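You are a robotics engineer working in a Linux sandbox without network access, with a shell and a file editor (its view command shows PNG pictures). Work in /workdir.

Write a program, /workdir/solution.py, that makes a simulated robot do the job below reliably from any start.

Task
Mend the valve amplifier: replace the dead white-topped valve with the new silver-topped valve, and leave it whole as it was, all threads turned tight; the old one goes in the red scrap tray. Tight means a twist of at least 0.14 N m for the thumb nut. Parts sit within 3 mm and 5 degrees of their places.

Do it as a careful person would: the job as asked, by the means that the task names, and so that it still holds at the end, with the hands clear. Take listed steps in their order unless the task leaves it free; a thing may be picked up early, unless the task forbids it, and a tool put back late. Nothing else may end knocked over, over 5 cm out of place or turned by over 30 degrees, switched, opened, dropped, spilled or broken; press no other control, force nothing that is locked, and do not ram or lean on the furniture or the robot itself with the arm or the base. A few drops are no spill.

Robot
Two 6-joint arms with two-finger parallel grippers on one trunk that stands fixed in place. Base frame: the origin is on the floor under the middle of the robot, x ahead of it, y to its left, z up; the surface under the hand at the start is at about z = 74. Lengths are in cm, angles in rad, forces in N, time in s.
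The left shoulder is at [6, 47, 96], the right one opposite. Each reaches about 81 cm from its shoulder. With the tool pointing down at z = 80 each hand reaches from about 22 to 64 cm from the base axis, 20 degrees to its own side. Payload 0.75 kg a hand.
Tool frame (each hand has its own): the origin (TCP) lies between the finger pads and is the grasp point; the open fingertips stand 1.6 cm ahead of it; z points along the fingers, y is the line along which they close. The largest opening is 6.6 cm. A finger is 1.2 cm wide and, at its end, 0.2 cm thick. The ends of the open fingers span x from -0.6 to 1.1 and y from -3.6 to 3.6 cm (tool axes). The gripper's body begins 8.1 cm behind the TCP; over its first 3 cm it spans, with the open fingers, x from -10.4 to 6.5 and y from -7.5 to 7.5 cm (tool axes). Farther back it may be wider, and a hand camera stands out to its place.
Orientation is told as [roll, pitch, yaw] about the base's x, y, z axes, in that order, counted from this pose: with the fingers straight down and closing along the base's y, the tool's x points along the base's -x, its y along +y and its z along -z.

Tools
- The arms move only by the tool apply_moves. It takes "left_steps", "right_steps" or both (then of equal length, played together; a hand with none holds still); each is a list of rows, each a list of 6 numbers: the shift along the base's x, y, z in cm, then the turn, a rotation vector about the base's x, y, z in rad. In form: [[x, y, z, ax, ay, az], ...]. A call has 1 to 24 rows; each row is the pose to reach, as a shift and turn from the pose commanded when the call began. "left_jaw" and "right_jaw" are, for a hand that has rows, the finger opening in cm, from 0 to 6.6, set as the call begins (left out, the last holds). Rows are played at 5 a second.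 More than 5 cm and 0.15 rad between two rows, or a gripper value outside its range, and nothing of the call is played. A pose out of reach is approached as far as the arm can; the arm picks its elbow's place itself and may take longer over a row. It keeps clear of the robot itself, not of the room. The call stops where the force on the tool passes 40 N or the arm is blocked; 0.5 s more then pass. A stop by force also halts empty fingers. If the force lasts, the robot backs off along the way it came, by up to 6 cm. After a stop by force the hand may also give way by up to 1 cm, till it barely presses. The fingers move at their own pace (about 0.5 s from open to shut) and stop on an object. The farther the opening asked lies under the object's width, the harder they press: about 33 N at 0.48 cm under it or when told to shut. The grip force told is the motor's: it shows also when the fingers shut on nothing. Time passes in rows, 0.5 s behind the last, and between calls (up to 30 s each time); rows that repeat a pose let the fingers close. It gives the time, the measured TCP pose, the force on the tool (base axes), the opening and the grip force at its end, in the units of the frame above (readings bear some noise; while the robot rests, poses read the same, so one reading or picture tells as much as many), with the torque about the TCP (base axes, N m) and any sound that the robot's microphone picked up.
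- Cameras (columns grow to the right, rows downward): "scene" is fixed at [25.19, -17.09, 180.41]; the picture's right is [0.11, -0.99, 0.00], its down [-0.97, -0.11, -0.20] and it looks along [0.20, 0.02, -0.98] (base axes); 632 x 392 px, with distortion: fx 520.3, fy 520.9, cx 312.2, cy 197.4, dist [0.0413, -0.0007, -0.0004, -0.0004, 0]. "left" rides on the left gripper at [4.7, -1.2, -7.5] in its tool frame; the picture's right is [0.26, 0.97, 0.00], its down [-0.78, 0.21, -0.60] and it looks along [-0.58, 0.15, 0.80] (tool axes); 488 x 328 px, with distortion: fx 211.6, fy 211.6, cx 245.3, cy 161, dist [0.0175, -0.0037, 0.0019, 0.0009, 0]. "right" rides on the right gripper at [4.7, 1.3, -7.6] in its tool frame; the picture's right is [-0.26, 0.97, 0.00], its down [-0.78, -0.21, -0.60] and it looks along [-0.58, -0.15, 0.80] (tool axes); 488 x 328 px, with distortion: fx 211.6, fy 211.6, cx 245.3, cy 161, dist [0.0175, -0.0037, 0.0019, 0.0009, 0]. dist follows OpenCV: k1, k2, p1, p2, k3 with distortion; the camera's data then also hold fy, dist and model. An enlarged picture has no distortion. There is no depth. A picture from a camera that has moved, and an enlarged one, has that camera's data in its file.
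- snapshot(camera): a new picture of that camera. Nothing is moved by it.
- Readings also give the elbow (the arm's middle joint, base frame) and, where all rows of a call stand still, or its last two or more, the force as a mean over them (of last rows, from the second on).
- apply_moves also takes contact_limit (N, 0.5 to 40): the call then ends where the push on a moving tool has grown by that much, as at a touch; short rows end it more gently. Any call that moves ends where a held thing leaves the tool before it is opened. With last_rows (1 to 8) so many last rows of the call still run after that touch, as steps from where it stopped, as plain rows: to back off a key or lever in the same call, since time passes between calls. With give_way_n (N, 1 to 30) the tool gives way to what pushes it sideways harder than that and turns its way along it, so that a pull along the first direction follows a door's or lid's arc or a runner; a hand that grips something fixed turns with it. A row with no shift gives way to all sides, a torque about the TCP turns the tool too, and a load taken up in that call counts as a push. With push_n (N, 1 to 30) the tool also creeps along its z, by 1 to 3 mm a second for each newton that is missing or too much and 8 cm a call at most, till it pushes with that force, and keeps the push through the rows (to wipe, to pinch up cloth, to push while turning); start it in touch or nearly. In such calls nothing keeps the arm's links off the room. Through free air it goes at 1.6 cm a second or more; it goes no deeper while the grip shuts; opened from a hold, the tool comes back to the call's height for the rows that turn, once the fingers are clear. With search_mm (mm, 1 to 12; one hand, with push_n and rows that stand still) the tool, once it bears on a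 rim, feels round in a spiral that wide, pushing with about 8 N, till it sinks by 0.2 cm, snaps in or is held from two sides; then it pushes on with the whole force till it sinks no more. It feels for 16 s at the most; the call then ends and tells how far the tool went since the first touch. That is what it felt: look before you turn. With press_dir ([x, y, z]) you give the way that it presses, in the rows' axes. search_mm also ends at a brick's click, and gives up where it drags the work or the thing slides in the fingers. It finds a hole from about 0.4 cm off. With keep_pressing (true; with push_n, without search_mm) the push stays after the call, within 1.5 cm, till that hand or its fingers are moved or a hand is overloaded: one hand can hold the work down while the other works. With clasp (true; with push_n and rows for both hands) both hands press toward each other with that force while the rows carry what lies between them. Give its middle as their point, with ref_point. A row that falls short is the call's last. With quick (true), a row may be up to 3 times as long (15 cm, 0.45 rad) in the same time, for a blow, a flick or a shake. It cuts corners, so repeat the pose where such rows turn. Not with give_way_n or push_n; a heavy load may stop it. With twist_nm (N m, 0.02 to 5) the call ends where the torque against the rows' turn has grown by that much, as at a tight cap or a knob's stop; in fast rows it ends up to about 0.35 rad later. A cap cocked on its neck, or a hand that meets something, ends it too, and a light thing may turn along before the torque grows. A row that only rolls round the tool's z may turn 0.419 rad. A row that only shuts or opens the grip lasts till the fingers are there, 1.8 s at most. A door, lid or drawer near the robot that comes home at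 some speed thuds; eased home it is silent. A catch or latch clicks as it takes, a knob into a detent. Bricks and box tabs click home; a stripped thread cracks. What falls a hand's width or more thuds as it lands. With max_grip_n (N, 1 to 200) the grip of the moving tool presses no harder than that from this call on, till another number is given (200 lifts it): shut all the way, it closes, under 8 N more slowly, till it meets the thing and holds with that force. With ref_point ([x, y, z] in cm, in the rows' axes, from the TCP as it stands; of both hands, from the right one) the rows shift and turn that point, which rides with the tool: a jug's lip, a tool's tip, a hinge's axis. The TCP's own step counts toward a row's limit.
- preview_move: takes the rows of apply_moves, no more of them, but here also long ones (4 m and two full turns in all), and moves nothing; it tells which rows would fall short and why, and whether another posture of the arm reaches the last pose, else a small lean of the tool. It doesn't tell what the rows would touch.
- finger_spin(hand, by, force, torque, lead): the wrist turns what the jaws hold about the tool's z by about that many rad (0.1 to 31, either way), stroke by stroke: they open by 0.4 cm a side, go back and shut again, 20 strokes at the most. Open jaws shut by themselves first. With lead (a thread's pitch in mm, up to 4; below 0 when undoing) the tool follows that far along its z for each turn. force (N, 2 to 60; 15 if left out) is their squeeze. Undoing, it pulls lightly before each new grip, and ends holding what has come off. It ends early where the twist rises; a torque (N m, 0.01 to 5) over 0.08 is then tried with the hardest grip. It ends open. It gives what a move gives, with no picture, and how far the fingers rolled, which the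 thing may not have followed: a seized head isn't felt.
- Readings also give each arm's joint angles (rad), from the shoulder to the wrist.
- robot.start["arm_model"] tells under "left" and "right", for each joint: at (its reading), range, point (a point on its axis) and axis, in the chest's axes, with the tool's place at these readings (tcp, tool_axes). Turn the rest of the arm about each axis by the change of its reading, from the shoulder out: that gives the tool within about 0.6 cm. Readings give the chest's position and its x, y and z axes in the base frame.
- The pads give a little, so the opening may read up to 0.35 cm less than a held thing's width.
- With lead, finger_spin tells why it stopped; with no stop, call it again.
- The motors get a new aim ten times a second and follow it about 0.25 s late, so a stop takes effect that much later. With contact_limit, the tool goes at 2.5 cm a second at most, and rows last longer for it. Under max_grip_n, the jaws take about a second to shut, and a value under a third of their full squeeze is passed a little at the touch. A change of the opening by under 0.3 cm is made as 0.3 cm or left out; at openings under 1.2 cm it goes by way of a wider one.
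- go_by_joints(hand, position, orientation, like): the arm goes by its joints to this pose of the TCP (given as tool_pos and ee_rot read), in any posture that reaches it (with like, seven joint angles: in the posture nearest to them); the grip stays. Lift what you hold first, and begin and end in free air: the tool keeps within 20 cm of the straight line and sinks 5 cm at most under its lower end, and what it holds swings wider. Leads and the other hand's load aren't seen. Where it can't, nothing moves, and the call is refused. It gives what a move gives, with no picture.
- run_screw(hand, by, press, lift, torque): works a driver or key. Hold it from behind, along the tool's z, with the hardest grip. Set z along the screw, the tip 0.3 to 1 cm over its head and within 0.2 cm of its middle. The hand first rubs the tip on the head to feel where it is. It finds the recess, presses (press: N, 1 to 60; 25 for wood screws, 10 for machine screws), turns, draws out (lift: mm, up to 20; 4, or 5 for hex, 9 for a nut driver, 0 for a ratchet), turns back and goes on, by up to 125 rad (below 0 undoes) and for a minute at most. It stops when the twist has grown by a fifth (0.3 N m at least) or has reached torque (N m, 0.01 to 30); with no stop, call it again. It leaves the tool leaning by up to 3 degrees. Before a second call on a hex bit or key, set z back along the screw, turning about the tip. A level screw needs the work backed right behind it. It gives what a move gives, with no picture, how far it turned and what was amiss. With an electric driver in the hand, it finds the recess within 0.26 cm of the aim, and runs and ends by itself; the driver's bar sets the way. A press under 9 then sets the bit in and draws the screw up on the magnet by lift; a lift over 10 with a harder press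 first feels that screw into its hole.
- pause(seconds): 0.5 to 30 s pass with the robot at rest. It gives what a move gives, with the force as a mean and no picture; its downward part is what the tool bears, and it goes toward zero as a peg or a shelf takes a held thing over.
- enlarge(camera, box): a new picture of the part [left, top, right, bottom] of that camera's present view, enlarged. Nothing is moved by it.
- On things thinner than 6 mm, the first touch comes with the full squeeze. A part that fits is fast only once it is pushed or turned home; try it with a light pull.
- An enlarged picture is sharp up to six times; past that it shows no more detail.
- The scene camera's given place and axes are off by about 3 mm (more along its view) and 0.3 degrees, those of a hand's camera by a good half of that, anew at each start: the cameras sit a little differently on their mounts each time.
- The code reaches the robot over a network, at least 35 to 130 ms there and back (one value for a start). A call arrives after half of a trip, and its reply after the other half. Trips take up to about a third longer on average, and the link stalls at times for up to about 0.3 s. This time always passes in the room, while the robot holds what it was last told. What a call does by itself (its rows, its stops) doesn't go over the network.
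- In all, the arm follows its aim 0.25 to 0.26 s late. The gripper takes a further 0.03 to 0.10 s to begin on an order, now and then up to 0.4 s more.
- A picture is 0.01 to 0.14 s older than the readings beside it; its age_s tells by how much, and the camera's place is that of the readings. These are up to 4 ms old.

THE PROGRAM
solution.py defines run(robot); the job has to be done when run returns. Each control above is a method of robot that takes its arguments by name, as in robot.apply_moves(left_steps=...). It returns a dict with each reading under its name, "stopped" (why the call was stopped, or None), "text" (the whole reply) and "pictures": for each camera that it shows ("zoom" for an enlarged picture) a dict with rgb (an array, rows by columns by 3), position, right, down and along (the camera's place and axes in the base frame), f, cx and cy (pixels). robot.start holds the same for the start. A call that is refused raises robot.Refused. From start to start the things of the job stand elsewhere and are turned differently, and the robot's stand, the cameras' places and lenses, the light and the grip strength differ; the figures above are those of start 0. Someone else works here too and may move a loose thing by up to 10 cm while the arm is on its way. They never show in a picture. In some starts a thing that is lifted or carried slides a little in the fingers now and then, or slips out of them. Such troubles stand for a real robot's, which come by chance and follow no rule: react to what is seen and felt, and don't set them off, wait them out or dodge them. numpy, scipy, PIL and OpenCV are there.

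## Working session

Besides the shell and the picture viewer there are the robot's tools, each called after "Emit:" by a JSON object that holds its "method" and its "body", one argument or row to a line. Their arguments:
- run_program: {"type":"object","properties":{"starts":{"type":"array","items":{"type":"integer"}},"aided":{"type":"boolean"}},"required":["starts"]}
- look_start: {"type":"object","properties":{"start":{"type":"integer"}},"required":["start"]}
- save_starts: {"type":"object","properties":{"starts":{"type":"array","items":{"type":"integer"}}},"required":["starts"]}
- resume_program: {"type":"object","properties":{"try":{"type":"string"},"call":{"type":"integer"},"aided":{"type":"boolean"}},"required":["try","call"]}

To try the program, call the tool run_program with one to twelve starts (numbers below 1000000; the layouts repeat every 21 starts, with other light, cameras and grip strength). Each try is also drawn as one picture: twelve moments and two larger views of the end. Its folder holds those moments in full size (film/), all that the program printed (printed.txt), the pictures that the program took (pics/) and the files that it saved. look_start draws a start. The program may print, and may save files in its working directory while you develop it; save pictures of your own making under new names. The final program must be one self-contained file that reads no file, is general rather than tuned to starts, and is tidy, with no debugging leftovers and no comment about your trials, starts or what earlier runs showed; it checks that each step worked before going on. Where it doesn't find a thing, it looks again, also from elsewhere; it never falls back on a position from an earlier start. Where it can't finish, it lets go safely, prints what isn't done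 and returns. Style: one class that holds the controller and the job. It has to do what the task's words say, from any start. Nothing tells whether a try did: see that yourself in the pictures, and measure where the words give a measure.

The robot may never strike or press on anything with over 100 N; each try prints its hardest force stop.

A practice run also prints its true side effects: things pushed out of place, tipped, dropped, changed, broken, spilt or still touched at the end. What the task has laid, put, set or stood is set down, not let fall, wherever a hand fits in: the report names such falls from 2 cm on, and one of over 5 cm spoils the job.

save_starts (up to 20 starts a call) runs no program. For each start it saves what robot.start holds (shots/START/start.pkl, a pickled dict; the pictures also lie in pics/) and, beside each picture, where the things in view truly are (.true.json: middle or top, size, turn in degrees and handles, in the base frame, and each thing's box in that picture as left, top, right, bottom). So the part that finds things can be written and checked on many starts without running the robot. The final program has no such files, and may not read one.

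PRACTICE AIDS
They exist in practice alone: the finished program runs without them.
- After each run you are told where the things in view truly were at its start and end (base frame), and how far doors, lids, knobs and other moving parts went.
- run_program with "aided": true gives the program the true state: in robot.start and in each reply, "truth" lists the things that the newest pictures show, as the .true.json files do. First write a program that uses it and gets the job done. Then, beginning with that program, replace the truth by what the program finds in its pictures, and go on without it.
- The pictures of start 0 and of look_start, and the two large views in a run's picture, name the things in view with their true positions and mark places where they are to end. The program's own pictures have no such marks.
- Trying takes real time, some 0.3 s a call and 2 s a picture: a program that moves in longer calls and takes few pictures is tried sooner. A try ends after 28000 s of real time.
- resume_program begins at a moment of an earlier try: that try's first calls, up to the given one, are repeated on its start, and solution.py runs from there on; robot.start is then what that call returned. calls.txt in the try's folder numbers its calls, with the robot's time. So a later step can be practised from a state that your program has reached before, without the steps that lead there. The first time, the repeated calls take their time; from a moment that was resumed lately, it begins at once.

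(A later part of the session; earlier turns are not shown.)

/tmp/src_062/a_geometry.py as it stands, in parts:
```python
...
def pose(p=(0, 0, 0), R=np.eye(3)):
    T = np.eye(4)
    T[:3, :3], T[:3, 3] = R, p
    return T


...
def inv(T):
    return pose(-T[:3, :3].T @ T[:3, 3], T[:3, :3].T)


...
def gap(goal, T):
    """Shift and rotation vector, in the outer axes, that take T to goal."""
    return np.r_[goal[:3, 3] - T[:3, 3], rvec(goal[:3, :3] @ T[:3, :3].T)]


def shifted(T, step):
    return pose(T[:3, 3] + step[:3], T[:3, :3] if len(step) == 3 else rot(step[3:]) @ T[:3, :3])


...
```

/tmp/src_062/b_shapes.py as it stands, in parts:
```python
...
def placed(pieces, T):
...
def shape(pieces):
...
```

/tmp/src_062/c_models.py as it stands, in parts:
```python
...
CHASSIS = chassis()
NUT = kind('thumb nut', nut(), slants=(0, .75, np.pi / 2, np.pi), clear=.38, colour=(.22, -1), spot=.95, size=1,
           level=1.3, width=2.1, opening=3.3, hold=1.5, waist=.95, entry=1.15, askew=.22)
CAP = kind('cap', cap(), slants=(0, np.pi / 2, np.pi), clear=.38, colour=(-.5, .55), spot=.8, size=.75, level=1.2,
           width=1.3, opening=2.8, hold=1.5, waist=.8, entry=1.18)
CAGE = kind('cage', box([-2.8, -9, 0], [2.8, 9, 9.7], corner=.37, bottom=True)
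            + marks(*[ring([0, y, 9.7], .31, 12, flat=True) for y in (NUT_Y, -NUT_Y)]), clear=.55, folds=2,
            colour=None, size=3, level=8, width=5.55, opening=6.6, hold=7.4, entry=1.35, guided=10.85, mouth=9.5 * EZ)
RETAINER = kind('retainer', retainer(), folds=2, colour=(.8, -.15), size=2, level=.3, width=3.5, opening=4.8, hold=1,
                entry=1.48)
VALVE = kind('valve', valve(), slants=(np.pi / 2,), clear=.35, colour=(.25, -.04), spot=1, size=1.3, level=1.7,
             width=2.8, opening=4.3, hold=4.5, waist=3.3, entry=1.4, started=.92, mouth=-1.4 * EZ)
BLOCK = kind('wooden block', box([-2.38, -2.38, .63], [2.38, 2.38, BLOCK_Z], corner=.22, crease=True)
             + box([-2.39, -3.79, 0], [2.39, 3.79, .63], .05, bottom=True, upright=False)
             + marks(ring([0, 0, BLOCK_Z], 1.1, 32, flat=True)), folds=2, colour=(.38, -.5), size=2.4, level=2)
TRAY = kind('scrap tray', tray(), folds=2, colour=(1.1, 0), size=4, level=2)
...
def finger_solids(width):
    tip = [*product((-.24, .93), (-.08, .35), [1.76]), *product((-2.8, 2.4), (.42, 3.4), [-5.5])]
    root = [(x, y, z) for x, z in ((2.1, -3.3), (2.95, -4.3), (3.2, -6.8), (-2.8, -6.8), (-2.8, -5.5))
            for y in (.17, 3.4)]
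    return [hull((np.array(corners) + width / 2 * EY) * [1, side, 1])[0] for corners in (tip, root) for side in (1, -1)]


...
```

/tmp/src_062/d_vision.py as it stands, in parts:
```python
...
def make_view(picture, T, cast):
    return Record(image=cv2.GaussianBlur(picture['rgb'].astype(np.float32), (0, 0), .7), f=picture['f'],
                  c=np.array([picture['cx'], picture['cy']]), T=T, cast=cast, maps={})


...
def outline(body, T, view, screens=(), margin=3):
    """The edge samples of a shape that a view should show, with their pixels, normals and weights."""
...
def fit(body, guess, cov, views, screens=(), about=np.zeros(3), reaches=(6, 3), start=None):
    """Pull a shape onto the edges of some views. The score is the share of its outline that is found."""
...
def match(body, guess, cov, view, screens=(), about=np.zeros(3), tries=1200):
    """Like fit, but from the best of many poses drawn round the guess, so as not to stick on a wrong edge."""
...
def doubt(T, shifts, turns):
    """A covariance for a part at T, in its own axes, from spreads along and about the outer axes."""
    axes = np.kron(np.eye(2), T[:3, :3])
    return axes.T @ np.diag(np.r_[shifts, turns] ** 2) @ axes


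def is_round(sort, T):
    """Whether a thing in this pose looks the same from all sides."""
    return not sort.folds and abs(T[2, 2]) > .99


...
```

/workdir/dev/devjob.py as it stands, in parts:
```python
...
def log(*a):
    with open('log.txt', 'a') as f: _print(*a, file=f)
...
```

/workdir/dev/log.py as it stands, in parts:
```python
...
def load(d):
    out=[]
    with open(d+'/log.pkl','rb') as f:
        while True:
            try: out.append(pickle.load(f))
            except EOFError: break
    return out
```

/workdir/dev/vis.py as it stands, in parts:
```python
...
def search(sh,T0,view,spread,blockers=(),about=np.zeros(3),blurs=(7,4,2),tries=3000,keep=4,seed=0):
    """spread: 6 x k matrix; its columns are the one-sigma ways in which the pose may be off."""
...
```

View /tmp/m.png

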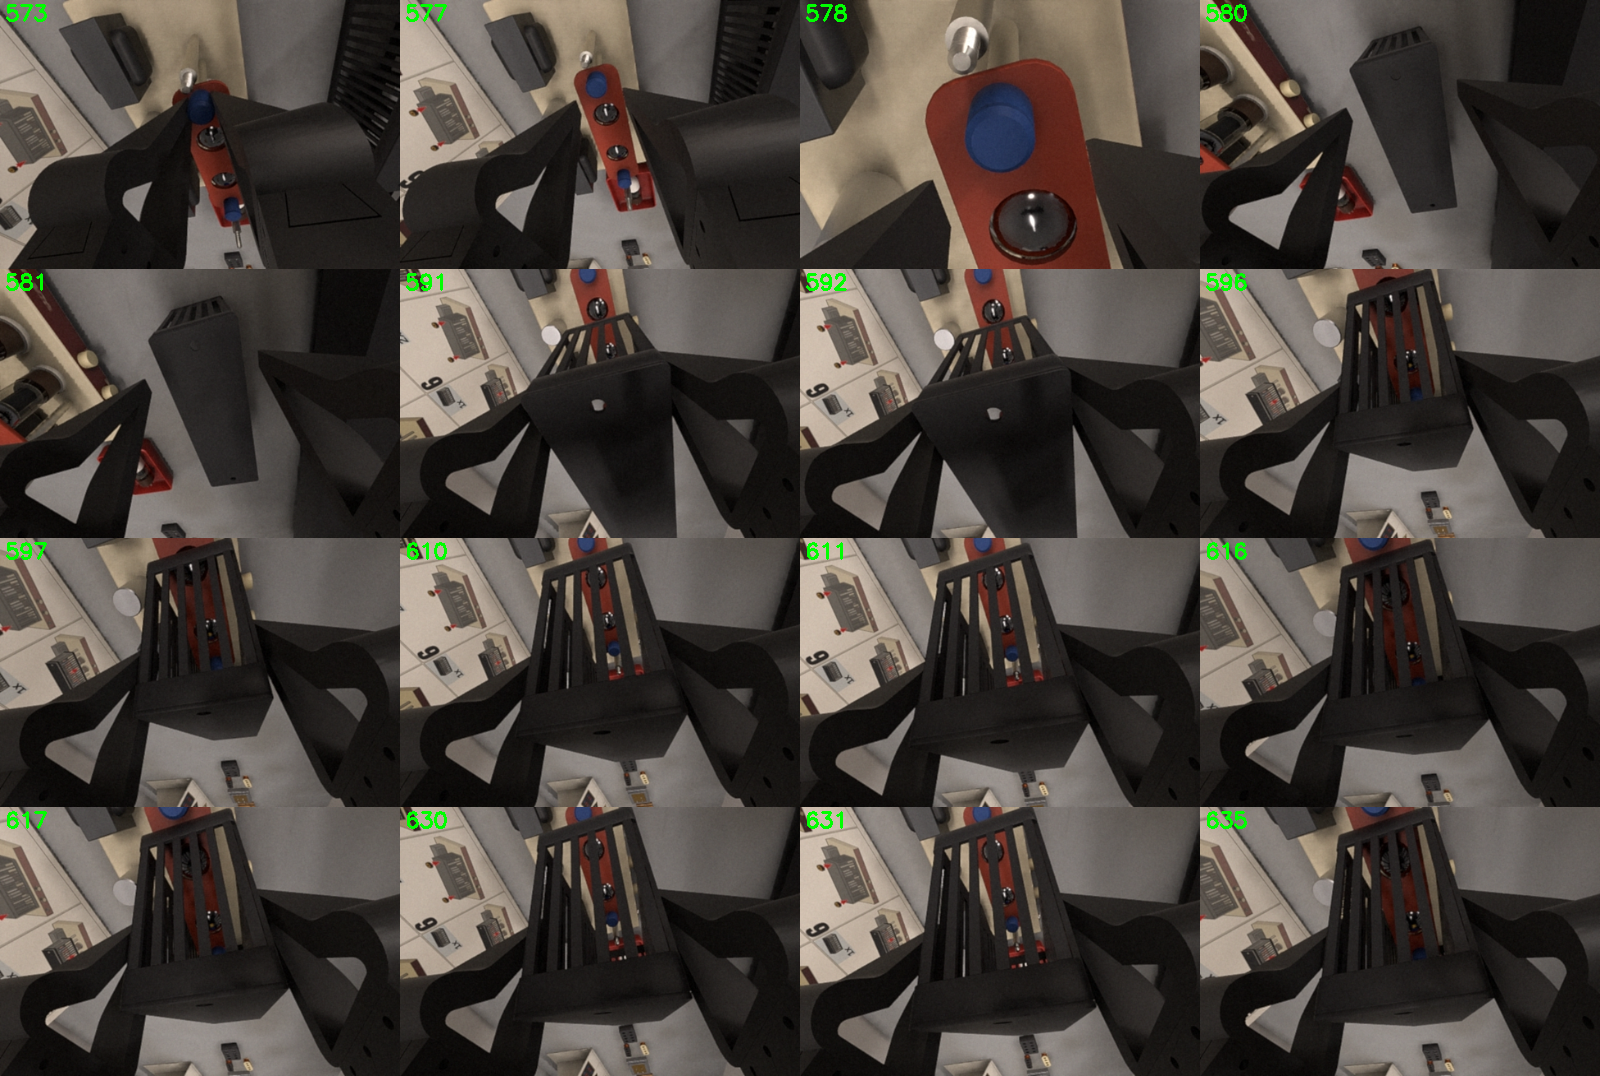

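```bash
cd /workdir; cat src/d_vision.py; sed -n '/^def kind\|^def sort\|^def part/,$p' src/c_models.py | head -5; grep -n "CAGE\b\|RETAINER\b" src/c_models.py
```

```text
# ------------------------------------------------------------------------------------------------ vision
# A view is an undistorted picture with its focal length f, its centre c, its colour cast and the camera's
# pose T. Screens are pairs of a shape and its pose that may hide what is looked for.

def camera_pose(picture):
    axes = np.c_[picture['right'], picture['down'], picture['along']]
    return pose(picture['position'], Rotation.from_matrix(axes).as_matrix())


def make_view(picture, T, cast):
    return Record(image=cv2.GaussianBlur(picture['rgb'].astype(np.float32), (0, 0), .7), f=picture['f'],
                  c=np.array([picture['cx'], picture['cy']]), T=T, cast=cast, maps={})


def project(view, points):
    return points[..., :2] / np.maximum(points[..., 2:], .5) * view.f + view.c


def in_sight(view, points, screens, margin=3):
    """Which points lie within the picture and behind no screen."""
    ahead = moved(inv(view.T), points)
    pixels = project(view, ahead)
    inside = (pixels > margin) & (pixels < np.array(view.image.shape[1::-1]) - 1 - margin)
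    seen = (ahead[:, 2] > 1) & inside.all(1)
    for body, T in screens:
        seen[seen] = ~hidden(body, moved(inv(T), points[seen]), moved(inv(T), view.T[:3, 3]), .02)
    return seen


def outline(body, T, view, screens=(), margin=3):
    """The edge samples of a shape that a view should show, with their pixels, normals and weights."""
    M = inv(view.T) @ T
    eye, E = inv(M)[:3, 3], body.edges
    point, tangent, first, second, radius = E[:, :3], E[:, 3:6], E[:, 6:9], E[:, 9:12], E[:, 12:13]
    sight, middle = unit(point - eye), unit(first + second)
    a, b, along = (first * sight).sum(1), (second * sight).sum(1), (tangent * sight).sum(1)
    side = ~first.any(1)
    rim, fold = side | (a * b < 0), (a < -.08) & (b < -.08) & (E[:, 13] > 0)
    out = unit(np.cross(tangent, sight))
    out *= np.where(side | ((out * middle).sum(1) > 0), 1, -1)[:, None]
    sine = np.clip(radius / norm(np.cross(point - eye, tangent), axis=1, keepdims=True), -.9, .9)
    out = out * np.sqrt(1 - sine ** 2) - sine * unit(sight - tangent * along[:, None])
    point = point + radius * np.where(rim[:, None], out, middle)
    keep = np.flatnonzero((rim | fold) & (np.abs(along) < .97))
    keep = keep[in_sight(view, moved(T, point[keep]), screens, margin)]
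    keep = keep[~hidden(body, point[keep], eye, -.03, E[keep, 15])]
    ahead = moved(M, point[keep])
    pixels = project(view, ahead)
    run = (project(view, ahead + .01 * tangent[keep] @ M[:3, :3].T) - pixels) / .01
    return Record(points=point[keep], pixels=pixels, normals=unit(run) @ [[0, 1], [-1, 0]],
                  weights=np.minimum(1, (norm(run, axis=1) * E[keep, 14] / 3) ** 2))


def crossings(view, edge, reach):
    """Where the three clearest edges cross each sample's normal, and how clear they are."""
    steps = np.arange(-reach - 2, reach + 3.)
    across = edge.normals[:, None, None] * steps[:, None]
    along = (edge.normals @ [[0, 1], [-1, 0]])[:, None, None] * np.array([-2, 0, 2])[:, None, None]
    pixels = (edge.pixels[:, None, None] + across + along).astype(np.float32).reshape(len(across), -1, 2)
    profile = cv2.remap(view.image, pixels, None, cv2.INTER_LINEAR, borderMode=cv2.BORDER_REPLICATE)
    profile = profile.reshape(len(across), 3, -1, 3).mean(1)
    slope = norm(profile[:, 2:] - profile[:, :-2], axis=2)
    a, b, c = slope[:, :-2], slope[:, 1:-1], slope[:, 2:]
    power = np.where((b >= a) & (b > c), b / (10 + .06 * norm(profile[:, 2:-2], axis=2)), 0)
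    place = steps[2:-2] + np.clip(.5 * (a - c) / np.minimum(a - 2 * b + c, -1e-6), -.5, .5)
    best = np.argsort(-power, axis=1)[:, :3]
    power = np.take_along_axis(power, best, 1)
    return np.take_along_axis(place, best, 1), np.where(power > .35, power ** 2 / (1 + power ** 2), 0)


def fit(body, guess, cov, views, screens=(), about=np.zeros(3), reaches=(6, 3), start=None):
    """Pull a shape onto the edges of some views. The score is the share of its outline that is found."""
    T, prior = guess if start is None else start, np.linalg.inv(cov)
    for reach in reaches:
        rows = []
        for view in views:
            edge, M = outline(body, T, view, screens), inv(view.T) @ T
            if len(edge.points):
                ahead = moved(M, edge.points)
                pull = np.c_[edge.normals, -(edge.normals * ahead[:, :2]).sum(1) / ahead[:, 2]]
                pull = pull * (view.f / ahead[:, 2:]) @ M[:3, :3]
                rows.append((np.c_[pull, np.cross(edge.points - about, pull)], edge.weights[:, None],
                             *crossings(view, edge, reach)))
        if not rows:
            return Record(T=T, cov=cov, score=0, support=0, surprise=0)
        J, weights, place, power = map(np.vstack, zip(*rows))
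        strayed, step = offset(T, guess, about), np.zeros(6)
        for blur in np.geomspace(reach * .6, max(.6, reach * .15), 8):
            match = power * np.exp(-.5 * ((place - (J @ step)[:, None]) / blur) ** 2)
            match *= weights / (match.sum(1, keepdims=True) + .08) / (4 * max(blur, 1) ** 2)
            information = J.T @ (J * match.sum(1, keepdims=True)) + prior
            step = np.linalg.solve(information, J.T @ (match * place).sum(1) - prior @ strayed)
        T = nudged(T, step, about)
    found = (weights * power * np.exp(-.5 * ((place - (J @ step)[:, None]) / 1.2) ** 2)).max(1).sum()
    strayed = offset(T, guess, about)
    return Record(T=T, cov=np.linalg.inv(information), score=found / (weights.sum() + 2), support=weights.sum(),
                  surprise=np.sqrt(strayed @ prior @ strayed))


def edge_maps(view, blur):
    """For twelve directions, how much nearer each pixel is to such an edge than its surroundings are."""
    if blur not in view.maps:
        image = cv2.GaussianBlur(view.image, (0, 0), .8)
        gx, gy = cv2.Sobel(image, cv2.CV_32F, 1, 0) / 4, cv2.Sobel(image, cv2.CV_32F, 0, 1) / 4
        xx, xy, yy = (gx * gx).sum(2), (gx * gy).sum(2), (gy * gy).sum(2)
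        power = (xx + yy) / (8 + .05 * norm(image, axis=2)) ** 2
        angle, maps = .5 * np.arctan2(2 * xy, xx - yy), []
        for k in range(12):
            near = (power / (1 + power) * np.cos(angle - k * np.pi / 12) ** 24).astype(np.float32)
            near = cv2.GaussianBlur(cv2.dilate(near, np.ones((blur | 1, blur | 1), np.uint8)), (0, 0), blur * .6)
            maps.append(np.pad(near - .7 * cv2.GaussianBlur(near, (0, 0), blur * 2.5), 1))
        view.maps[blur] = np.array(maps)
    return view.maps[blur]


def rate(view, edge, T, steps, about, blur):
    """How well an outline, nudged by each of many steps, lies on the view's edges."""
    pick = np.linspace(0, len(edge.points) - 1, min(200, len(edge.points))).astype(int)
    M, (height, width) = inv(view.T) @ T, view.image.shape[:2]
    turns = (M[:3, :3] @ Rotation.from_rotvec(steps[:, 3:]).as_matrix()).transpose(0, 2, 1)
    pixels = project(view, (edge.points[pick] - about) @ turns + moved(M, about + steps[:, :3])[:, None]) + 1.5
    angle = np.arctan2(edge.normals[pick, 1], edge.normals[pick, 0]) + (steps[:, 3:] @ M[2, :3])[:, None]
    values = edge_maps(view, blur)[np.round(angle * 12 / np.pi).astype(int) % 12,
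                                   np.clip(pixels[..., 1], 0, height + 1).astype(int),
                                   np.clip(pixels[..., 0], 0, width + 1).astype(int)]
    return values @ edge.weights[pick] / (edge.weights[pick].sum() + 2)


def match(body, guess, cov, view, screens=(), about=np.zeros(3), tries=1200):
    """Like fit, but from the best of many poses drawn round the guess, so as not to stick on a wrong edge."""
    edge, starts = outline(body, guess, view, screens, margin=-30), [guess]
    if len(edge.points) >= 12:
        spread, random = np.linalg.cholesky(cov).T, np.random.default_rng(0)
        draws = random.normal(size=(tries, 6)) * 1.3
        for blur, stride in zip((7, 7, 4, 4, 2, 2), .35 * .7 ** np.arange(6)):
            merit = rate(view, edge, guess, draws @ spread, about, blur) - .004 * (draws ** 2).sum(1)
            best = draws[np.argsort(-merit)[:50]]
            jitter = random.normal(size=(300, 6)) * random.uniform(.2, 1, (300, 1)) * stride
            draws = np.vstack([best, np.repeat(best, 6, axis=0) + jitter])
        starts += [nudged(guess, draw @ spread, about) for draw in best[[0, 10, 40]]]
    fits = [fit(body, guess, cov * 4, [view], screens, about, (5, 3), start) for start in starts]
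    return max(fits, key=lambda found: found.score - .005 * found.surprise ** 2)


def chroma(rgb):
    """The logarithms of red and blue over green."""
    logs = np.log(rgb + 10.)
    return logs[..., ::2] - logs[..., 1:2]


def colour_cast(rgb):
    """The chroma of a picture that shows mostly the grey table and the black fingers."""
    pixels = rgb.reshape(-1, 3)
    return np.median(chroma(pixels[pixels.sum(1) > pixels.sum(1).mean()]), axis=0)


def colours(view, points):
    pixels = np.round(project(view, moved(inv(view.T), points))).astype(int)
    return view.image[pixels[:, 1], pixels[:, 0]]


def tint(view, points, colour):
    """How much of a colour, or of darkness, a view shows at some points: up to 1, below 0 if far too much."""
    rgb = colours(view, points)
    if colour is None:
        return np.clip(1.6 - 2 * rgb.sum(1) / np.percentile(view.image[::4, ::4].sum(2), 70), 0, 1)
    colour = np.array(colour) / np.dot(colour, colour)
    along, across = ((chroma(rgb) - view.cast) @ np.c_[colour, colour @ [[0, 1], [-1, 0]]]).T
    hue = np.exp(-(across / (.35 * np.maximum(along, .6))) ** 2)
    return np.clip(along, 0, 1) * hue - 2 * np.clip(along - 2.3, 0, 1)


def doubt(T, shifts, turns):
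    """A covariance for a part at T, in its own axes, from spreads along and about the outer axes."""
    axes = np.kron(np.eye(2), T[:3, :3])
    return axes.T @ np.diag(np.r_[shifts, turns] ** 2) @ axes


def is_round(sort, T):
    """Whether a thing in this pose looks the same from all sides."""
    return not sort.folds and abs(T[2, 2]) > .99


def settled(T, sort, rest, height):
    """The nearest pose in which a thing rests in a given way on a level surface."""
    R = T[:3, :3] @ rest[:3, :3].T
    flat = pose(height * EZ) @ turned(np.arctan2(R[1, 0] - R[0, 1], R[0, 0] + R[1, 1])) @ rest
    return shifted(flat, (moved(T, sort.middle) - moved(flat, sort.middle)) * [1, 1, 0])


def patches(sort, view, screens, centre, radius, floor=shape([])):
    """Where, within a square on the table or on a floor, a view shows a thing's colour; the clearest first."""
    step = max(.3, sort.size / 4)
    grid = on_top(floor, square(radius, step) + [centre[0], centre[1], 0]) + sort.level * EZ
    seen, heat = in_sight(view, grid, screens), np.zeros(len(grid), np.float32)
    heat[seen] = tint(view, grid[seen], sort.colour)
    heat = cv2.GaussianBlur(heat.reshape(round(len(grid) ** .5), -1), (0, 0), .6 * sort.size / step)
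    peaks = np.flatnonzero((heat == cv2.dilate(heat, np.ones((9, 9), np.uint8))) & (heat > .2))
    return grid[peaks[np.argsort(grid[peaks, 2] - 3 * heat.flat[peaks])]]


def recognise(sort, view, screens, patch, slack=1):
    """The best fit of a thing that rests at a patch; slack widens its height and tilt."""
    offsets, fits = square(max(1.2 * sort.size, .6 * sort.span), .15 * sort.size), []
    blur = int(np.clip(.2 * sort.size * view.f / norm(view.T[:3, 3] - patch), 2, 7))
    for rest in sort.rests:
        period, rated = .1 if is_round(sort, rest) else 2 * np.pi / max(1, sort.folds), []
        for yaw in np.arange(-period / 2, period / 2, np.pi / 18):
            T = pose(patch - sort.level * EZ) @ turned(yaw) @ rest
            edge = outline(sort.shape, T, view, screens)
            if len(edge.points) >= 12:
                merit = rate(view, edge, T, np.c_[offsets @ T[:3, :3], 0 * offsets], np.zeros(3), blur)
                rated.append((merit.max(), shifted(T, offsets[merit.argmax()])))
        starts = [T for _, T in sorted(rated, key=lambda item: -item[0])]
        for T in starts[:3] + [T for T in starts if T[:3, 2] @ starts[0][:3, 2] < .5][:1]:
            swing = .001 if is_round(sort, T) else .08
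            cov = doubt(T, [.2 * sort.size, .2 * sort.size, .2 * slack], [.006 * slack, .006 * slack, swing])
            fits.append(match(sort.shape, T, cov, view, screens, sort.middle, tries=600))
            fits[-1].rest = rest
    return max(fits, key=lambda found: (found.score - .25) * found.support ** .5, default=Record(score=0, support=0))


def kind(name, pieces, **traits):
    """A sort of thing. Its traits:
    clear: the share of its outline that shows even in a poor picture; folds: its symmetry about z, 0 if round;
    slants: the angles of its z axis in which it can rest, the usual one first;
    colour: its chroma, or None if it is just dark; spot, size: where on its axis, and how widely, that shows;
95:CAGE = kind('cage', box([-2.8, -9, 0], [2.8, 9, 9.7], corner=.37, bottom=True)
98:RETAINER = kind('retainer', retainer(), folds=2, colour=(.8, -.15), size=2, level=.3, width=3.5, opening=4.8, hold=1,
106:AMPLIFIER = kind('amplifier', CHASSIS + placed(CAGE.shape.pieces, pose(DECK_Z * EZ)), folds=1, colour=None, size=3,
```

```bash
cd /workdir; cat src/c_models.py
```

```text
# ------------------------------------------------------------------------------------------------ models
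# The bench frame lies on the table under the middle of the cage, with y along the cage and the knobs
# toward -x. A part's own frame lies in the middle of the face that it is seated on.

NUT_Y, CAP_Y, VALVE_Y = 7.8, 5.6, 2.4
DECK_Z, SOCKET_Z, RETAINER_Z, CAP_Z, NUT_Z, BLOCK_Z = 3.8, 4.2, 11.02, 11.32, 13.5, 2.26
PINS = circle(8, span=(-np.pi / 8, 15 * np.pi / 8)) * .87


def chassis():
    pieces = (box([-4.02, -13, 0], [9.52, 13, DECK_Z], .32)
              + marks(line([-4.03, -12.5, 3.685], [-4.03, 12.5, 3.685], -EX, -EX))
              + box([5.24, 3.4, DECK_Z], [7.76, 11, 9.49]) + solid([4.2, 4.3, DECK_Z], [9.1, 10.2, 9])
              + box([5.24, -11.19, DECK_Z], [7.76, -5.22, 8.3]) + solid([4.2, -10.8, DECK_Z], [9.1, -5.9, 7.8])
              + rod([6.81, -.79, DECK_Z], 1.26, 4.76, rounding=.05, top=24))
    for y in (1.8, 6.2):
        pieces += rod([-4.02, y, 2.54], .84, 1.13, -EX, .08, False, top=20)
    for side in (1, -1):
        pieces += marks(line([-4.03, side * 12.82, .7], [-4.03, side * 12.82, 3.1], -EX, -EX))
        for y, radius, shoulder, pin, tip in ((CAP_Y, .45, RETAINER_Z, .23, 12.5), (NUT_Y, .4, 13.3, .25, 14.65)):
            pieces += rod([0, side * y, DECK_Z], radius, shoulder - DECK_Z, top=14, step=.5)
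            pieces += rod([0, side * y, shoulder], pin, tip - shoulder - .15, step=.2)
            pieces += marks(ring([0, side * y, tip], .14, 10, flat=True))
        socket = np.array([0, side * VALVE_Y, SOCKET_Z])
        pieces += rod(socket - .4 * EZ, 1.67, .4, rounding=.05, top=32, step=0)
        pieces += marks(ring(socket, .4, 16, flat=True), *[ring(socket + pin, .15, 6, flat=True) for pin in PINS])
    return pieces


def retainer():
    (edges, planes), = box([-1.8, -6.6, 0], [1.8, 6.6, .3], corner=1, bottom=True, upright=False, step=.2)
    corners = [ring([x, y, z], 1, 6, face, crease=False, span=(k * np.pi / 2, (k + 1) * np.pi / 2))
               for k, (x, y) in enumerate([(.8, 5.6), (-.8, 5.6), (-.8, -5.6), (.8, -5.6)])
               for z, face in ((.3, EZ), (0, -EZ))]
    holes = [ring([0, side * y, .3], radius, count, flat=True)
             for y, radius, count in ((VALVE_Y, 1.03, 24), (CAP_Y, .3, 12)) for side in (1, -1)]
    return [(np.vstack([edges] + corners + holes), planes)]


def valve():
    return (rod([0, 0, 0], 1.48, 2, rounding=.03, top=32, bottom=32, step=.2) + rod([0, 0, 2], 1.41, 3.7, step=.3)
            + ball([0, 0, 5.77], 1.41, 48) + rod([0, 0, 5.7], .8, 1.1, step=0)
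            + rod([0, 0, 0], .39, 1.4, -EZ, .15, False, top=12))


def tray():
    rim = marks(line([4.5, -5.7, 2.8], [4.5, 5.7, 2.8], EZ, EZ), line([-3.7, 6.5, 2.8], [3.7, 6.5, 2.8], EZ, EZ))
    half = rim + solid([4.2, -6.4, 0], [4.4, 6.4, 2.7]) + solid([-4.4, 6.2, 0], [4.4, 6.4, 2.7])
    return half + placed(half, turned(np.pi)) + solid([-4.2, -6.2, 0], [4.2, 6.2, .38])


def nut():
    hub = marks(*[ring([0, 0, z], radius, count, -EZ) for z, radius, count in ((0, .68, 20), (.42, 1.07, 32))],
                ring([0, 0, 0], .27, 16, -EZ, flat=True), ring([0, 0, 1.46], .27, 16, flat=True))
    return rod([0, 0, .42], 1.07, 1.04, rounding=.05, top=32, step=.15) + rod([0, 0, 0], .68, .42, step=.15) + hub


def cap():
    return (rod([0, 0, 0], .75, 1.53, crease=False, top=24, bottom=24, step=.12)
            + marks(ring([0, 0, 1.68], .6, 20), ring([0, 0, 0], .28, 16, -EZ, flat=True)))


def resting(sort, slant):
    """A thing's pose on the table when its z axis slants so far toward x, with its spot over the origin."""
    T = pose(R=rot(slant * EY)) @ pose(-sort.spot * EZ)
    return shifted(T, -moved(T, sort.shape.edges[:, :3])[:, 2].min() * EZ)


def kind(name, pieces, **traits):
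    """A sort of thing. Its traits:
    clear: the share of its outline that shows even in a poor picture; folds: its symmetry about z, 0 if round;
    slants: the angles of its z axis in which it can rest, the usual one first;
    colour: its chroma, or None if it is just dark; spot, size: where on its axis, and how widely, that shows;
    level: how high over the table that is when it rests;
    width, opening: how wide it is in the fingers, and how far they open for it;
    hold, waist: how high the fingers take it from above and from the side;
    entry, started, guided: how high over its seat it meets its guide, is surely on it, and is clear of it;
    mouth: its point that meets the guide; askew: how far the tool may lean from its grip.
    """
    body, entry = shape(pieces), traits.get('entry', 0)
    points = np.c_[body.edges[::3, :3], np.abs(body.edges[::3, 12])]
    middle = (points[:, :3].min(0) + points[:, :3].max(0)) / 2
    sort = Record(**{'clear': .48, 'folds': 0, 'slants': (0,), 'spot': 0, 'started': entry - .28, 'guided': entry,
                     'mouth': np.zeros(3), 'askew': .02, **traits}, name=name, shape=body, points=points,
                  middle=middle, span=(norm(points[:, :3] - middle, axis=1) + points[:, 3]).max())
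    sort.rests = [resting(sort, slant) if slant else pose() for slant in sort.slants]
    return sort


CHASSIS = chassis()
NUT = kind('thumb nut', nut(), slants=(0, .75, np.pi / 2, np.pi), clear=.38, colour=(.22, -1), spot=.95, size=1,
           level=1.3, width=2.1, opening=3.3, hold=1.5, waist=.95, entry=1.15, askew=.22)
CAP = kind('cap', cap(), slants=(0, np.pi / 2, np.pi), clear=.38, colour=(-.5, .55), spot=.8, size=.75, level=1.2,
           width=1.3, opening=2.8, hold=1.5, waist=.8, entry=1.18)
CAGE = kind('cage', box([-2.8, -9, 0], [2.8, 9, 9.7], corner=.37, bottom=True)
            + marks(*[ring([0, y, 9.7], .31, 12, flat=True) for y in (NUT_Y, -NUT_Y)]), clear=.55, folds=2,
            colour=None, size=3, level=8, width=5.55, opening=6.6, hold=7.4, entry=1.35, guided=10.85, mouth=9.5 * EZ)
RETAINER = kind('retainer', retainer(), folds=2, colour=(.8, -.15), size=2, level=.3, width=3.5, opening=4.8, hold=1,
                entry=1.48)
VALVE = kind('valve', valve(), slants=(np.pi / 2,), clear=.35, colour=(.25, -.04), spot=1, size=1.3, level=1.7,
             width=2.8, opening=4.3, hold=4.5, waist=3.3, entry=1.4, started=.92, mouth=-1.4 * EZ)
BLOCK = kind('wooden block', box([-2.38, -2.38, .63], [2.38, 2.38, BLOCK_Z], corner=.22, crease=True)
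             + box([-2.39, -3.79, 0], [2.39, 3.79, .63], .05, bottom=True, upright=False)
             + marks(ring([0, 0, BLOCK_Z], 1.1, 32, flat=True)), folds=2, colour=(.38, -.5), size=2.4, level=2)
TRAY = kind('scrap tray', tray(), folds=2, colour=(1.1, 0), size=4, level=2)
AMPLIFIER = kind('amplifier', CHASSIS + placed(CAGE.shape.pieces, pose(DECK_Z * EZ)), folds=1, colour=None, size=3,
                 level=12)

# -------------------------------------------------------------------------------------------------- arms
# Poses of an arm are counted from its shoulder; side is 1 for the right arm and -1 for the left one.

SHOULDER, UPPER_ARM, FOREARM, WRIST = np.array([6., -47, 0]), np.array([5.955, 0, 30]), 30., 19.98
LOWEST = np.array([-2.9, -1.7, .6, -2.95, .3, -2.95])
HIGHEST = np.array([2.9, 1.15, 2.6, 2.95, 2.12, 2.95])
PAD, TIPS = .6 * EZ, pose(-.12 * EX)
HAND_BOXES = (([-3, -7.5, -11.3], [3, 7.5, -8.1]), ([-3, -3, -23], [3, 3, -12]),
              ([-11.3, -2.4, -15.5], [-5.5, 2.4, -10]), ([4.3, -2.6, -9.6], [6.5, 2.6, -7.4]))
HAND_BODY = np.vstack([skin(*corners) for corners in HAND_BOXES])


def forward(q, side):
    """The tool's pose, and a point and the direction of each joint's axis."""
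    T, points, axes = pose(), [], []
    links = (0 * EZ, 0 * EZ, UPPER_ARM, FOREARM * EZ, 0 * EZ, 0 * EZ)
    for link, axis, angle in zip(links, (side * EZ, EY, EY, side * EZ, EY, side * EZ), q):
        T = T @ pose(link, rot(axis * angle))
        points.append(T[:3, 3])
        axes.append(T[:3, :3] @ axis)
    return T @ pose(WRIST * EZ), np.array(points), np.array(axes)


def jacobian(q, side, point):
    """How a point of the tool shifts and turns with each joint."""
    T, points, axes = forward(q, side)
    return np.c_[np.cross(axes, moved(T, point) - points), axes].T


def inverse(T, side, straightest):
    """Joint angles for a pose. Where the elbow would be too straight, the tool leans about its pads."""
    pad, R, hand, upper = moved(T, PAD), T[:3, :3], WRIST + PAD[2], norm(UPPER_ARM)
    kink = np.arctan2(UPPER_ARM[0], UPPER_ARM[2])
    reach = upper ** 2 + FOREARM ** 2 + 2 * upper * FOREARM * np.cos(straightest - kink)
    allowed = np.arccos(np.clip((pad @ pad + hand ** 2 - reach) / (2 * hand * norm(pad)), -1, 1))
    R = rot(unit(np.cross(R[:, 2], pad)) * max(0, np.arccos(R[:, 2] @ unit(pad)) - allowed)) @ R
    wrist = pad - hand * R[:, 2]
    heading = np.arctan2(wrist[1], wrist[0])
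    elbow = kink + np.arccos(np.clip((wrist @ wrist - upper ** 2 - FOREARM ** 2) / (2 * upper * FOREARM), -1, 1))
    arm = UPPER_ARM + FOREARM * rot(elbow * EY)[:, 2]
    pitch = np.arctan2(norm(wrist[:2]), wrist[2]) - np.arctan2(arm[0], arm[2])
    M = (rot(heading * EZ) @ rot((pitch + elbow) * EY)).T @ R
    return np.array([side * heading, pitch, elbow, side * np.arctan2(M[1, 2], M[0, 2]),
                     np.arccos(np.clip(M[2, 2], -1, 1)), side * np.arctan2(M[2, 1], -M[2, 0])])


def within_range(q, slack=0.):
    return bool(np.all((np.array(q) > LOWEST - slack) & (np.array(q) < HIGHEST + slack)))


def burden(q, side):
    """How hard the hand's weight turns each joint, about 1 at most."""
    return -jacobian(q, side, -8 * EZ)[2] / [1, 50, 30, 12, 12, np.inf]


def lag(q, side, way):
    """How far past q a joint has to be aimed, for weight and friction, if it arrives going a given way."""
    load = burden(q, side)
    friction = np.array([.0025, .004, .003, .0025, .004, .003]) + np.abs(load) * [0, .0125, .003, .001, .001, 0]
    return way * friction - load * [0, .02, .009, .002, .002, 0]


def finger_edges(width):
    ends = (([-.05, -.007, 1.672], [.7, -.007, 1.66]), ([-.207, .007, 1.527], [-1.462, .355, -2]),
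            ([.829, .329, 1.55], [1.316, 1.308, -.8]))
    return shape(marks(*[line(*(np.array(pair) + width / 2 * EY) * [1, side, 1], EX - EZ, EX - EZ, step=.1)
                         for pair in ends for side in (1, -1)]))


def finger_solids(width):
    tip = [*product((-.24, .93), (-.08, .35), [1.76]), *product((-2.8, 2.4), (.42, 3.4), [-5.5])]
    root = [(x, y, z) for x, z in ((2.1, -3.3), (2.95, -4.3), (3.2, -6.8), (-2.8, -6.8), (-2.8, -5.5))
            for y in (.17, 3.4)]
    return [hull((np.array(corners) + width / 2 * EY) * [1, side, 1])[0] for corners in (tip, root) for side in (1, -1)]


@lru_cache(maxsize=16)
def hand_points(width):
    """Points on the hand, each with the room that it needs."""
    tip = np.array(list(product((-.16, .35, .85), (0, .27), [1.68], [0])))
    root = np.array(list(product((-2.7, 0, 2.9), (.4, 3.3), [-5.5], [.7])))
    finger = np.linspace(tip, root, 10).reshape(-1, 4) + [0, width / 2, 0, 0]
    return np.vstack([finger, finger * [1, -1, 1, 1], np.c_[HAND_BODY, np.full(len(HAND_BODY), 1.2)]])


def lacking(T, width):
    """How far the tool has to be raised from T for its fingers to be above the table."""
    return max(0, -moved(T, hand_points(width)[:, :3])[:, 2].min())


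def grip_pose(height, yaw, lean=0.):
    """The tool with its pads on the z axis, leaning about the line that they close along."""
    return pose(height * EZ, rot(yaw * EZ) @ DOWN @ rot(lean * EY)) @ pose(-PAD)
```

```bash
cd /workdir; python3 - <<'EOF'
import glob, json, numpy as np, re
np.set_printoptions(precision=1, suppress=True)
seen = {}
for d in glob.glob('runs/*_start*') + glob.glob('shots/*'):
    s = int(re.search(r'(\d+)$', d).group(1))
    try: l, r = (json.load(open(f'{d}/pics/000_{h}.json')) for h in ('left', 'right'))
    except Exception: continue
    if abs(l['along'][2] + .8) < .05 and abs(r['along'][2] + .8) < .05 and l['position'][2] > 105: seen.setdefault(s, np.r_[l['position'], r['position']])
a = np.array(list(seen.values())); print(len(a), a.min(0), a.max(0))
d = a[:, 1] - a[:, 4]; print(np.sort(d)[:20]); print([k for k, v in seen.items() if v[1] - v[4] < 24])
EOF
ls runs/05[2-7]_start1[0-9][0-9]/log.pkl runs/045*/log.pkl 2>/dev/null | wc -l; ls /tmp/*.py | tr '\n' ' '; cat dev/ed.py
```

```text
129 [ 21.3   1.6 111.3  21.1 -73.3 111.5] [ 32.   19.  118.2  39.5  -7.2 123.3]
[14.9 17.  17.2 17.7 18.2 18.8 19.1 19.5 19.8 20.  20.1 20.1 20.4 20.6
 20.7 20.8 20.9 21.  21.1 21.2]
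[182, 33, 3, 16, 13, 140, 94, 174, 145, 185, 7, 98, 62, 179, 109, 110, 163, 148, 8, 183, 161, 46, 78, 41, 167, 65, 141, 25, 54, 64, 173, 164, 172, 180, 166, 124, 70, 43, 91, 122, 1, 138, 157, 104, 119, 149, 2, 150, 73, 125, 71, 67, 82, 152, 178, 176, 165, 5]
28
/tmp/a.py /tmp/an.py /tmp/b.py /tmp/bv.py /tmp/cmp.py /tmp/drop.py /tmp/dropper.py /tmp/e1.py /tmp/e10.py /tmp/e2.py /tmp/e3.py /tmp/e4.py /tmp/e5.py /tmp/e6.py /tmp/e7.py /tmp/e8.py /tmp/e9.py /tmp/exp.py /tmp/f1.py /tmp/f2.py /tmp/f3.py /tmp/f4.py /tmp/fit_in.py /tmp/full.py /tmp/fv.py /tmp/mont.py /tmp/n1.py /tmp/n2.py /tmp/n3.py /tmp/s1.py /tmp/s2.py /tmp/s3.py /tmp/stiff.py /tmp/t.py /tmp/t1.py /tmp/t2.py /tmp/t3.py /tmp/t4.py /tmp/t5.py /tmp/t6.py /tmp/t7.py /tmp/t8.py /tmp/t9.py /tmp/x.py /tmp/x161.py def sub(path,a,b,cnt=1):
    path='/workdir/'+path; s=open(path).read(); assert a in s,(path,a); open(path,'w').write(s.replace(a,b,cnt))
def cut(path,a,b,new):
    path='/workdir/'+path; s=open(path).read(); i=s.index(a); j=s.index(b,i) if b else len(s); open(path,'w').write(s[:i]+new+s[j:])
A,B,C,D,E,F,G,H=['src/'+n+'.py' for n in 'a_geometry b_shapes c_models d_vision e_control f_sensing g_handling h_job'.split()]
HAR='dev/harness.py'
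```

Emit:
{"method": "save_starts", "body": {
  "starts": [900001,900002,900003,900004,900005,900006,900007,900008,900009,900010,900011,900012,900013,900014,900015,900016,900017,900018,900019,900020]
}}

```text
shots/900001: start.pkl, pics/000_scene.true.json, pics/000_right.true.json, pics/000_left.true.json
shots/900002: start.pkl, pics/000_scene.true.json, pics/000_right.true.json, pics/000_left.true.json
shots/900003: start.pkl, pics/000_scene.true.json, pics/000_right.true.json, pics/000_left.true.json
shots/900004: start.pkl, pics/000_scene.true.json, pics/000_right.true.json, pics/000_left.true.json
shots/900005: start.pkl, pics/000_scene.true.json, pics/000_right.true.json, pics/000_left.true.json
shots/900006: start.pkl, pics/000_scene.true.json, pics/000_right.true.json, pics/000_left.true.json
shots/900007: start.pkl, pics/000_scene.true.json, pics/000_right.true.json, pics/000_left.true.json
shots/900008: start.pkl, pics/000_scene.true.json, pics/000_right.true.json, pics/000_left.true.json
shots/900009: start.pkl, pics/000_scene.true.json, pics/000_right.true.json, pics/000_left.true.json
shots/900010: start.pkl, pics/000_scene.true.json, pics/000_right.true.json, pics/000_left.true.json
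shots/900011: start.pkl, pics/000_scene.true.json, pics/000_right.true.json, pics/000_left.true.json
shots/900012: start.pkl, pics/000_scene.true.json, pics/000_right.true.json, pics/000_left.true.json
shots/900013: start.pkl, pics/000_scene.true.json, pics/000_right.true.json, pics/000_left.true.json
shots/900014: start.pkl, pics/000_scene.true.json, pics/000_right.true.json, pics/000_left.true.json
shots/900015: start.pkl, pics/000_scene.true.json, pics/000_right.true.json, pics/000_left.true.json
shots/900016: start.pkl, pics/000_scene.true.json, pics/000_right.true.json, pics/000_left.true.json
shots/900017: start.pkl, pics/000_scene.true.json, pics/000_right.true.json, pics/000_left.true.json
shots/900018: start.pkl, pics/000_scene.true.json, pics/000_right.true.json, pics/000_left.true.json
shots/900019: start.pkl, pics/000_scene.true.json, pics/000_right.true.json, pics/000_left.true.json
shots/900020: start.pkl, pics/000_scene.true.json, pics/000_right.true.json, pics/000_left.true.json
```

```bash
cd /workdir; cat > /tmp/spots.py <<'EOF'
"""Loads the views in which a loose thing was spotted."""
import sys, re, glob; sys.path.insert(0, '/workdir/dev')
from mock import *
SORTS = {k.name: k for k in (NUT, CAP, CAGE, RETAINER, VALVE, BLOCK, TRAY)}
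def notes(run):
    f, out = open(f'{run}/log.pkl', 'rb'), {}
    while True:
        try: n, name, k, r = pickle.load(f)
        except Exception: break
        if name == 'note' and 'nv' in k: out.setdefault(k['nv'], {}).update(k)
    return out
def view_of(run, k):
    rgb = cv2.imread(f'{run}/v{k["nv"]:03d}.png')[:, :, ::-1]
    v = make_view(dict(rgb=rgb, f=k['f'], cx=k['c'][0], cy=k['c'][1]), k.get('Tfit', k['T']), k['cast']); v.rgb = rgb
    return v
def cases(run):
    ns, lines = notes(run), open(f'{run}/log.txt').read().split('\n')
    for i, l in enumerate(lines):
        m = re.match(r'  v(\d+) spot (.+?) (\d\.\d\d) n\d+ \[(.*?)\]', l)
        if m and 'BAD' not in l and lines[i + 1].startswith('  trim'):
            k = ns[int(m.group(1))]; name = m.group(2); sort, T, fitted = k['things'][name]
            if fitted or T is None: continue
            T = T.copy(); T[:2, 3] = np.array(m.group(4).split(), float)[:2]
            yield run, k, name, SORTS[sort], T
def screens_of(k, name):
    tool = k.get('Tfit', k['T']) @ inv(k['mount'])
    rest = CHASSIS + [p for n, (s, T, f) in k['things'].items() if n != name and T is not None for p in placed(SORTS[s].shape.pieces, T)]
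    return [(shape(finger_solids(k['w'])), tool), (shape(rest), pose())]
RUNS = sorted(d[:-8] for d in glob.glob('/workdir/runs/0[45]*/log.pkl') if d[14:17] in ('045', '052', '057'))
EOF
cat > /tmp/a1.py <<'EOF'
from spots import *
def one(run):
    out = []
    for run, k, name, sort, T in cases(run):
        if sort.span < 3 or is_round(sort, T): continue
        v, sc = view_of(run, k), screens_of(k, name); axis = T[:3, 1] if sort.folds else T[:3, 2]
        row = []
        for d in 0, -1.5, 1.5, -3, 3, -6, 6, -9, 9:
            G = shifted(T, d * axis); sw = .4 / min(6, 2 * sort.span)
            f = match(sort.shape, G, doubt(G, [.4, .4, .04], [.004, .004, sw]), v, sc, sort.middle, tries=600)
            row.append((f.score, gap(f.T, T)[:3] @ axis))
        out.append((sort.name, run[-8:], k['nv'], np.array(row)))
    return out
if __name__ == '__main__':
    from multiprocessing import Pool
    with Pool(2) as p: res = sum(p.map(one, RUNS, 1), [])
    for name in 'cage', 'retainer', 'valve':
        rs = np.array([r[3] for r in res if r[0] == name]); thr = .85 * SORTS[name].clear
        print(name, len(rs), 'true score', np.percentile(rs[:, 0, 0], [0, 50, 100]), 'thr', thr)
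        wrong = (np.abs(rs[:, :, 1]) > .7)
        print('  wrong and accepted', (wrong & (rs[:, :, 0] > thr)).mean(0), ' margin', np.percentile((rs[:, :1, 0] - rs[:, :, 0])[wrong], [0, 5, 25, 50]))
EOF
cd /tmp; time python3 a1.py
```

```text
cage 25 true score [0.75 0.84 0.92] thr 0.4675
  wrong and accepted [0.   0.   0.28 1.   1.   0.92 0.64 0.04 0.  ]  margin [0.16 0.19 0.23 0.34]
retainer 27 true score [0.63 0.69 0.77] thr 0.408
  wrong and accepted [0.   0.   0.   0.93 0.11 0.93 0.07 0.11 0.04]  margin [0.13 0.19 0.22 0.32]
valve 62 true score [0.32 0.58 0.69] thr 0.2975
  wrong and accepted [0.   0.1  0.02 0.47 0.37 0.44 0.29 0.21 0.31]  margin [-0.1   0.14  0.25  0.33]
real	0m43.751s
user	1m24.273s
sys	0m1.047s
```

```bash
cd /tmp; cat > /tmp/a2.py <<'EOF'
from spots import *
import time
def one(run):
    out = []
    for run, k, name, sort, T in cases(run):
        if sort.span < 3 or is_round(sort, T): continue
        v, sc = view_of(run, k), screens_of(k, name); axis = T[:3, 1] if sort.folds else T[:3, 2]
        row = []
        for d in 0, -1.5, 1.5, -3, 3, -6, 6, -9, 9:
            G = shifted(T, d * axis); sw = .4 / min(6, 2 * sort.span)
            cov = doubt(G, [.4, .4, .04], [.004, .004, sw])
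            f = match(sort.shape, G, cov, v, sc, sort.middle, tries=600)
            best = f
            if f.score > .85 * sort.clear:
                t = time.time()
                edge = outline(sort.shape, f.T, v, sc)
                alts = [fit(sort.shape, shifted(f.T, s * axis), 4 * cov, [v], sc, sort.middle, (9, 5, 3)) for s in np.arange(-10, 10.1, 1.) if abs(s) > .6]
                best = max(alts, key=lambda a: a.score * min(1, a.support / f.support / .6))
                row.append((f.score, gap(f.T, T)[:3] @ axis, best.score * min(1, best.support / f.support / .6), gap(best.T, T)[:3] @ axis, time.time() - t))
            else: row.append((f.score, 9, 0, 9, 0))
        out.append((sort.name, run[-8:], k['nv'], np.array(row)))
    return out
if __name__ == '__main__':
    from multiprocessing import Pool
    with Pool(2) as p: res = sum(p.map(one, RUNS, 1), [])
    pickle.dump(res, open('/tmp/a2.pkl', 'wb'))
    for name in 'cage', 'retainer', 'valve':
        rs = np.array([r[3] for r in res if r[0] == name]); thr = .85 * SORTS[name].clear
        wrong = (np.abs(rs[:, :, 1]) > .7) & (rs[:, :, 0] > thr); right = (np.abs(rs[:, :, 1]) <= .7) & (rs[:, :, 0] > thr)
        gain = rs[:, :, 2] - rs[:, :, 0]
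        print(name, 'gain if wrong', np.percentile(gain[wrong], [0, 2, 5, 25, 50]), 'if right', np.percentile(gain[right], [50, 90, 98, 100]), 'time', rs[:, :, 4].max())
EOF
time python3 a2.py
```

```text
cage gain if wrong [0.16 0.18 0.18 0.23 0.24] if right [0.   0.01 0.01 0.02] time 0.194319486618042
retainer gain if wrong [0.15 0.15 0.17 0.2  0.21] if right [-0.02  0.03  0.03  0.04] time 0.16997933387756348
valve gain if wrong [-0.07 -0.05 -0.04  0.01  0.08] if right [-0.26 -0.16 -0.09  0.14] time 0.1232156753540039
real	1m21.217s
user	2m39.257s
sys	0m1.044s
```

```bash
cd /tmp; cat > /tmp/a3.py <<'EOF'
from spots import *
import time
def one(run):
    out = []
    for run, k, name, sort, T in cases(run):
        if sort.span < 3 or is_round(sort, T): continue
        v, sc = view_of(run, k), screens_of(k, name); axis = T[:3, 1] if sort.folds else T[:3, 2]
        row = []
        for d in 0, -1.5, 1.5, -3, 3, -4.5, 4.5, -6, 6:
            G = shifted(T, d * axis); sw = .4 / min(6, 2 * sort.span)
            cov = doubt(G, [.4, .4, .04], [.004, .004, sw])
            f = match(sort.shape, G, cov, v, sc, sort.middle, tries=600)
            if f.score > .85 * sort.clear:
                t = time.time(); along = np.r_[axis @ G[:3, :3], 0, 0, 0]
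                best = match(sort.shape, G, cov + np.outer(along, along) * 3.5 ** 2, v, sc, sort.middle, tries=3000)
                row.append((f.score, gap(f.T, T)[:3] @ axis, best.score, gap(best.T, T)[:3] @ axis, time.time() - t, f.support, best.support))
            else: row.append((f.score, 9, 0, 9, 0, 0, 0))
        out.append((sort.name, run[-8:], k['nv'], np.array(row)))
    return out
if __name__ == '__main__':
    from multiprocessing import Pool
    with Pool(2) as p: res = sum(p.map(one, RUNS, 1), [])
    pickle.dump(res, open('/tmp/a3.pkl', 'wb'))
    for name in 'cage', 'retainer', 'valve':
        rs = np.array([r[3] for r in res if r[0] == name]); thr = .85 * SORTS[name].clear
        wrong = (np.abs(rs[:, :, 1]) > .7) & (rs[:, :, 0] > thr); right = (np.abs(rs[:, :, 1]) <= .7) & (rs[:, :, 0] > thr)
        gain = rs[:, :, 2] - rs[:, :, 0]
        print(name, wrong.sum(), 'gain if wrong', np.percentile(gain[wrong], [0, 2, 5, 25, 50]), 'found', (np.abs(rs[:, :, 3]) < .7)[wrong].mean(), 'if right', np.percentile(gain[right], [50, 90, 98, 100]), 'time', rs[:, :, 4].max())
        print('   right but moved & better', [(r[1], r[2], r[3][0]) for r in res if r[0] == name and abs(r[3][0, 3]) > .7 and r[3][0, 2] > r[3][0, 0]])
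EOF
time python3 a3.py
```

```text
cage 145 gain if wrong [-0.01 -0.   -0.    0.    0.23] found 0.7034482758620689 if right [0.   0.   0.   0.01] time 0.12975454330444336
   right but moved & better []
retainer 82 gain if wrong [0.13 0.14 0.16 0.18 0.19] found 1.0 if right [0.   0.01 0.06 0.13] time 0.14551925659179688
   right but moved & better []
valve 166 gain if wrong [-0.09 -0.07 -0.01  0.16  0.23] found 0.8855421686746988 if right [0.   0.   0.02 0.11] time 0.0927877426147461
   right but moved & better [('start141', 70, array([  0.32,  -0.17,   0.43,   1.35,   0.04, 107.01, 106.82]))]
real	1m8.495s
user	2m13.790s
sys	0m1.347s
```

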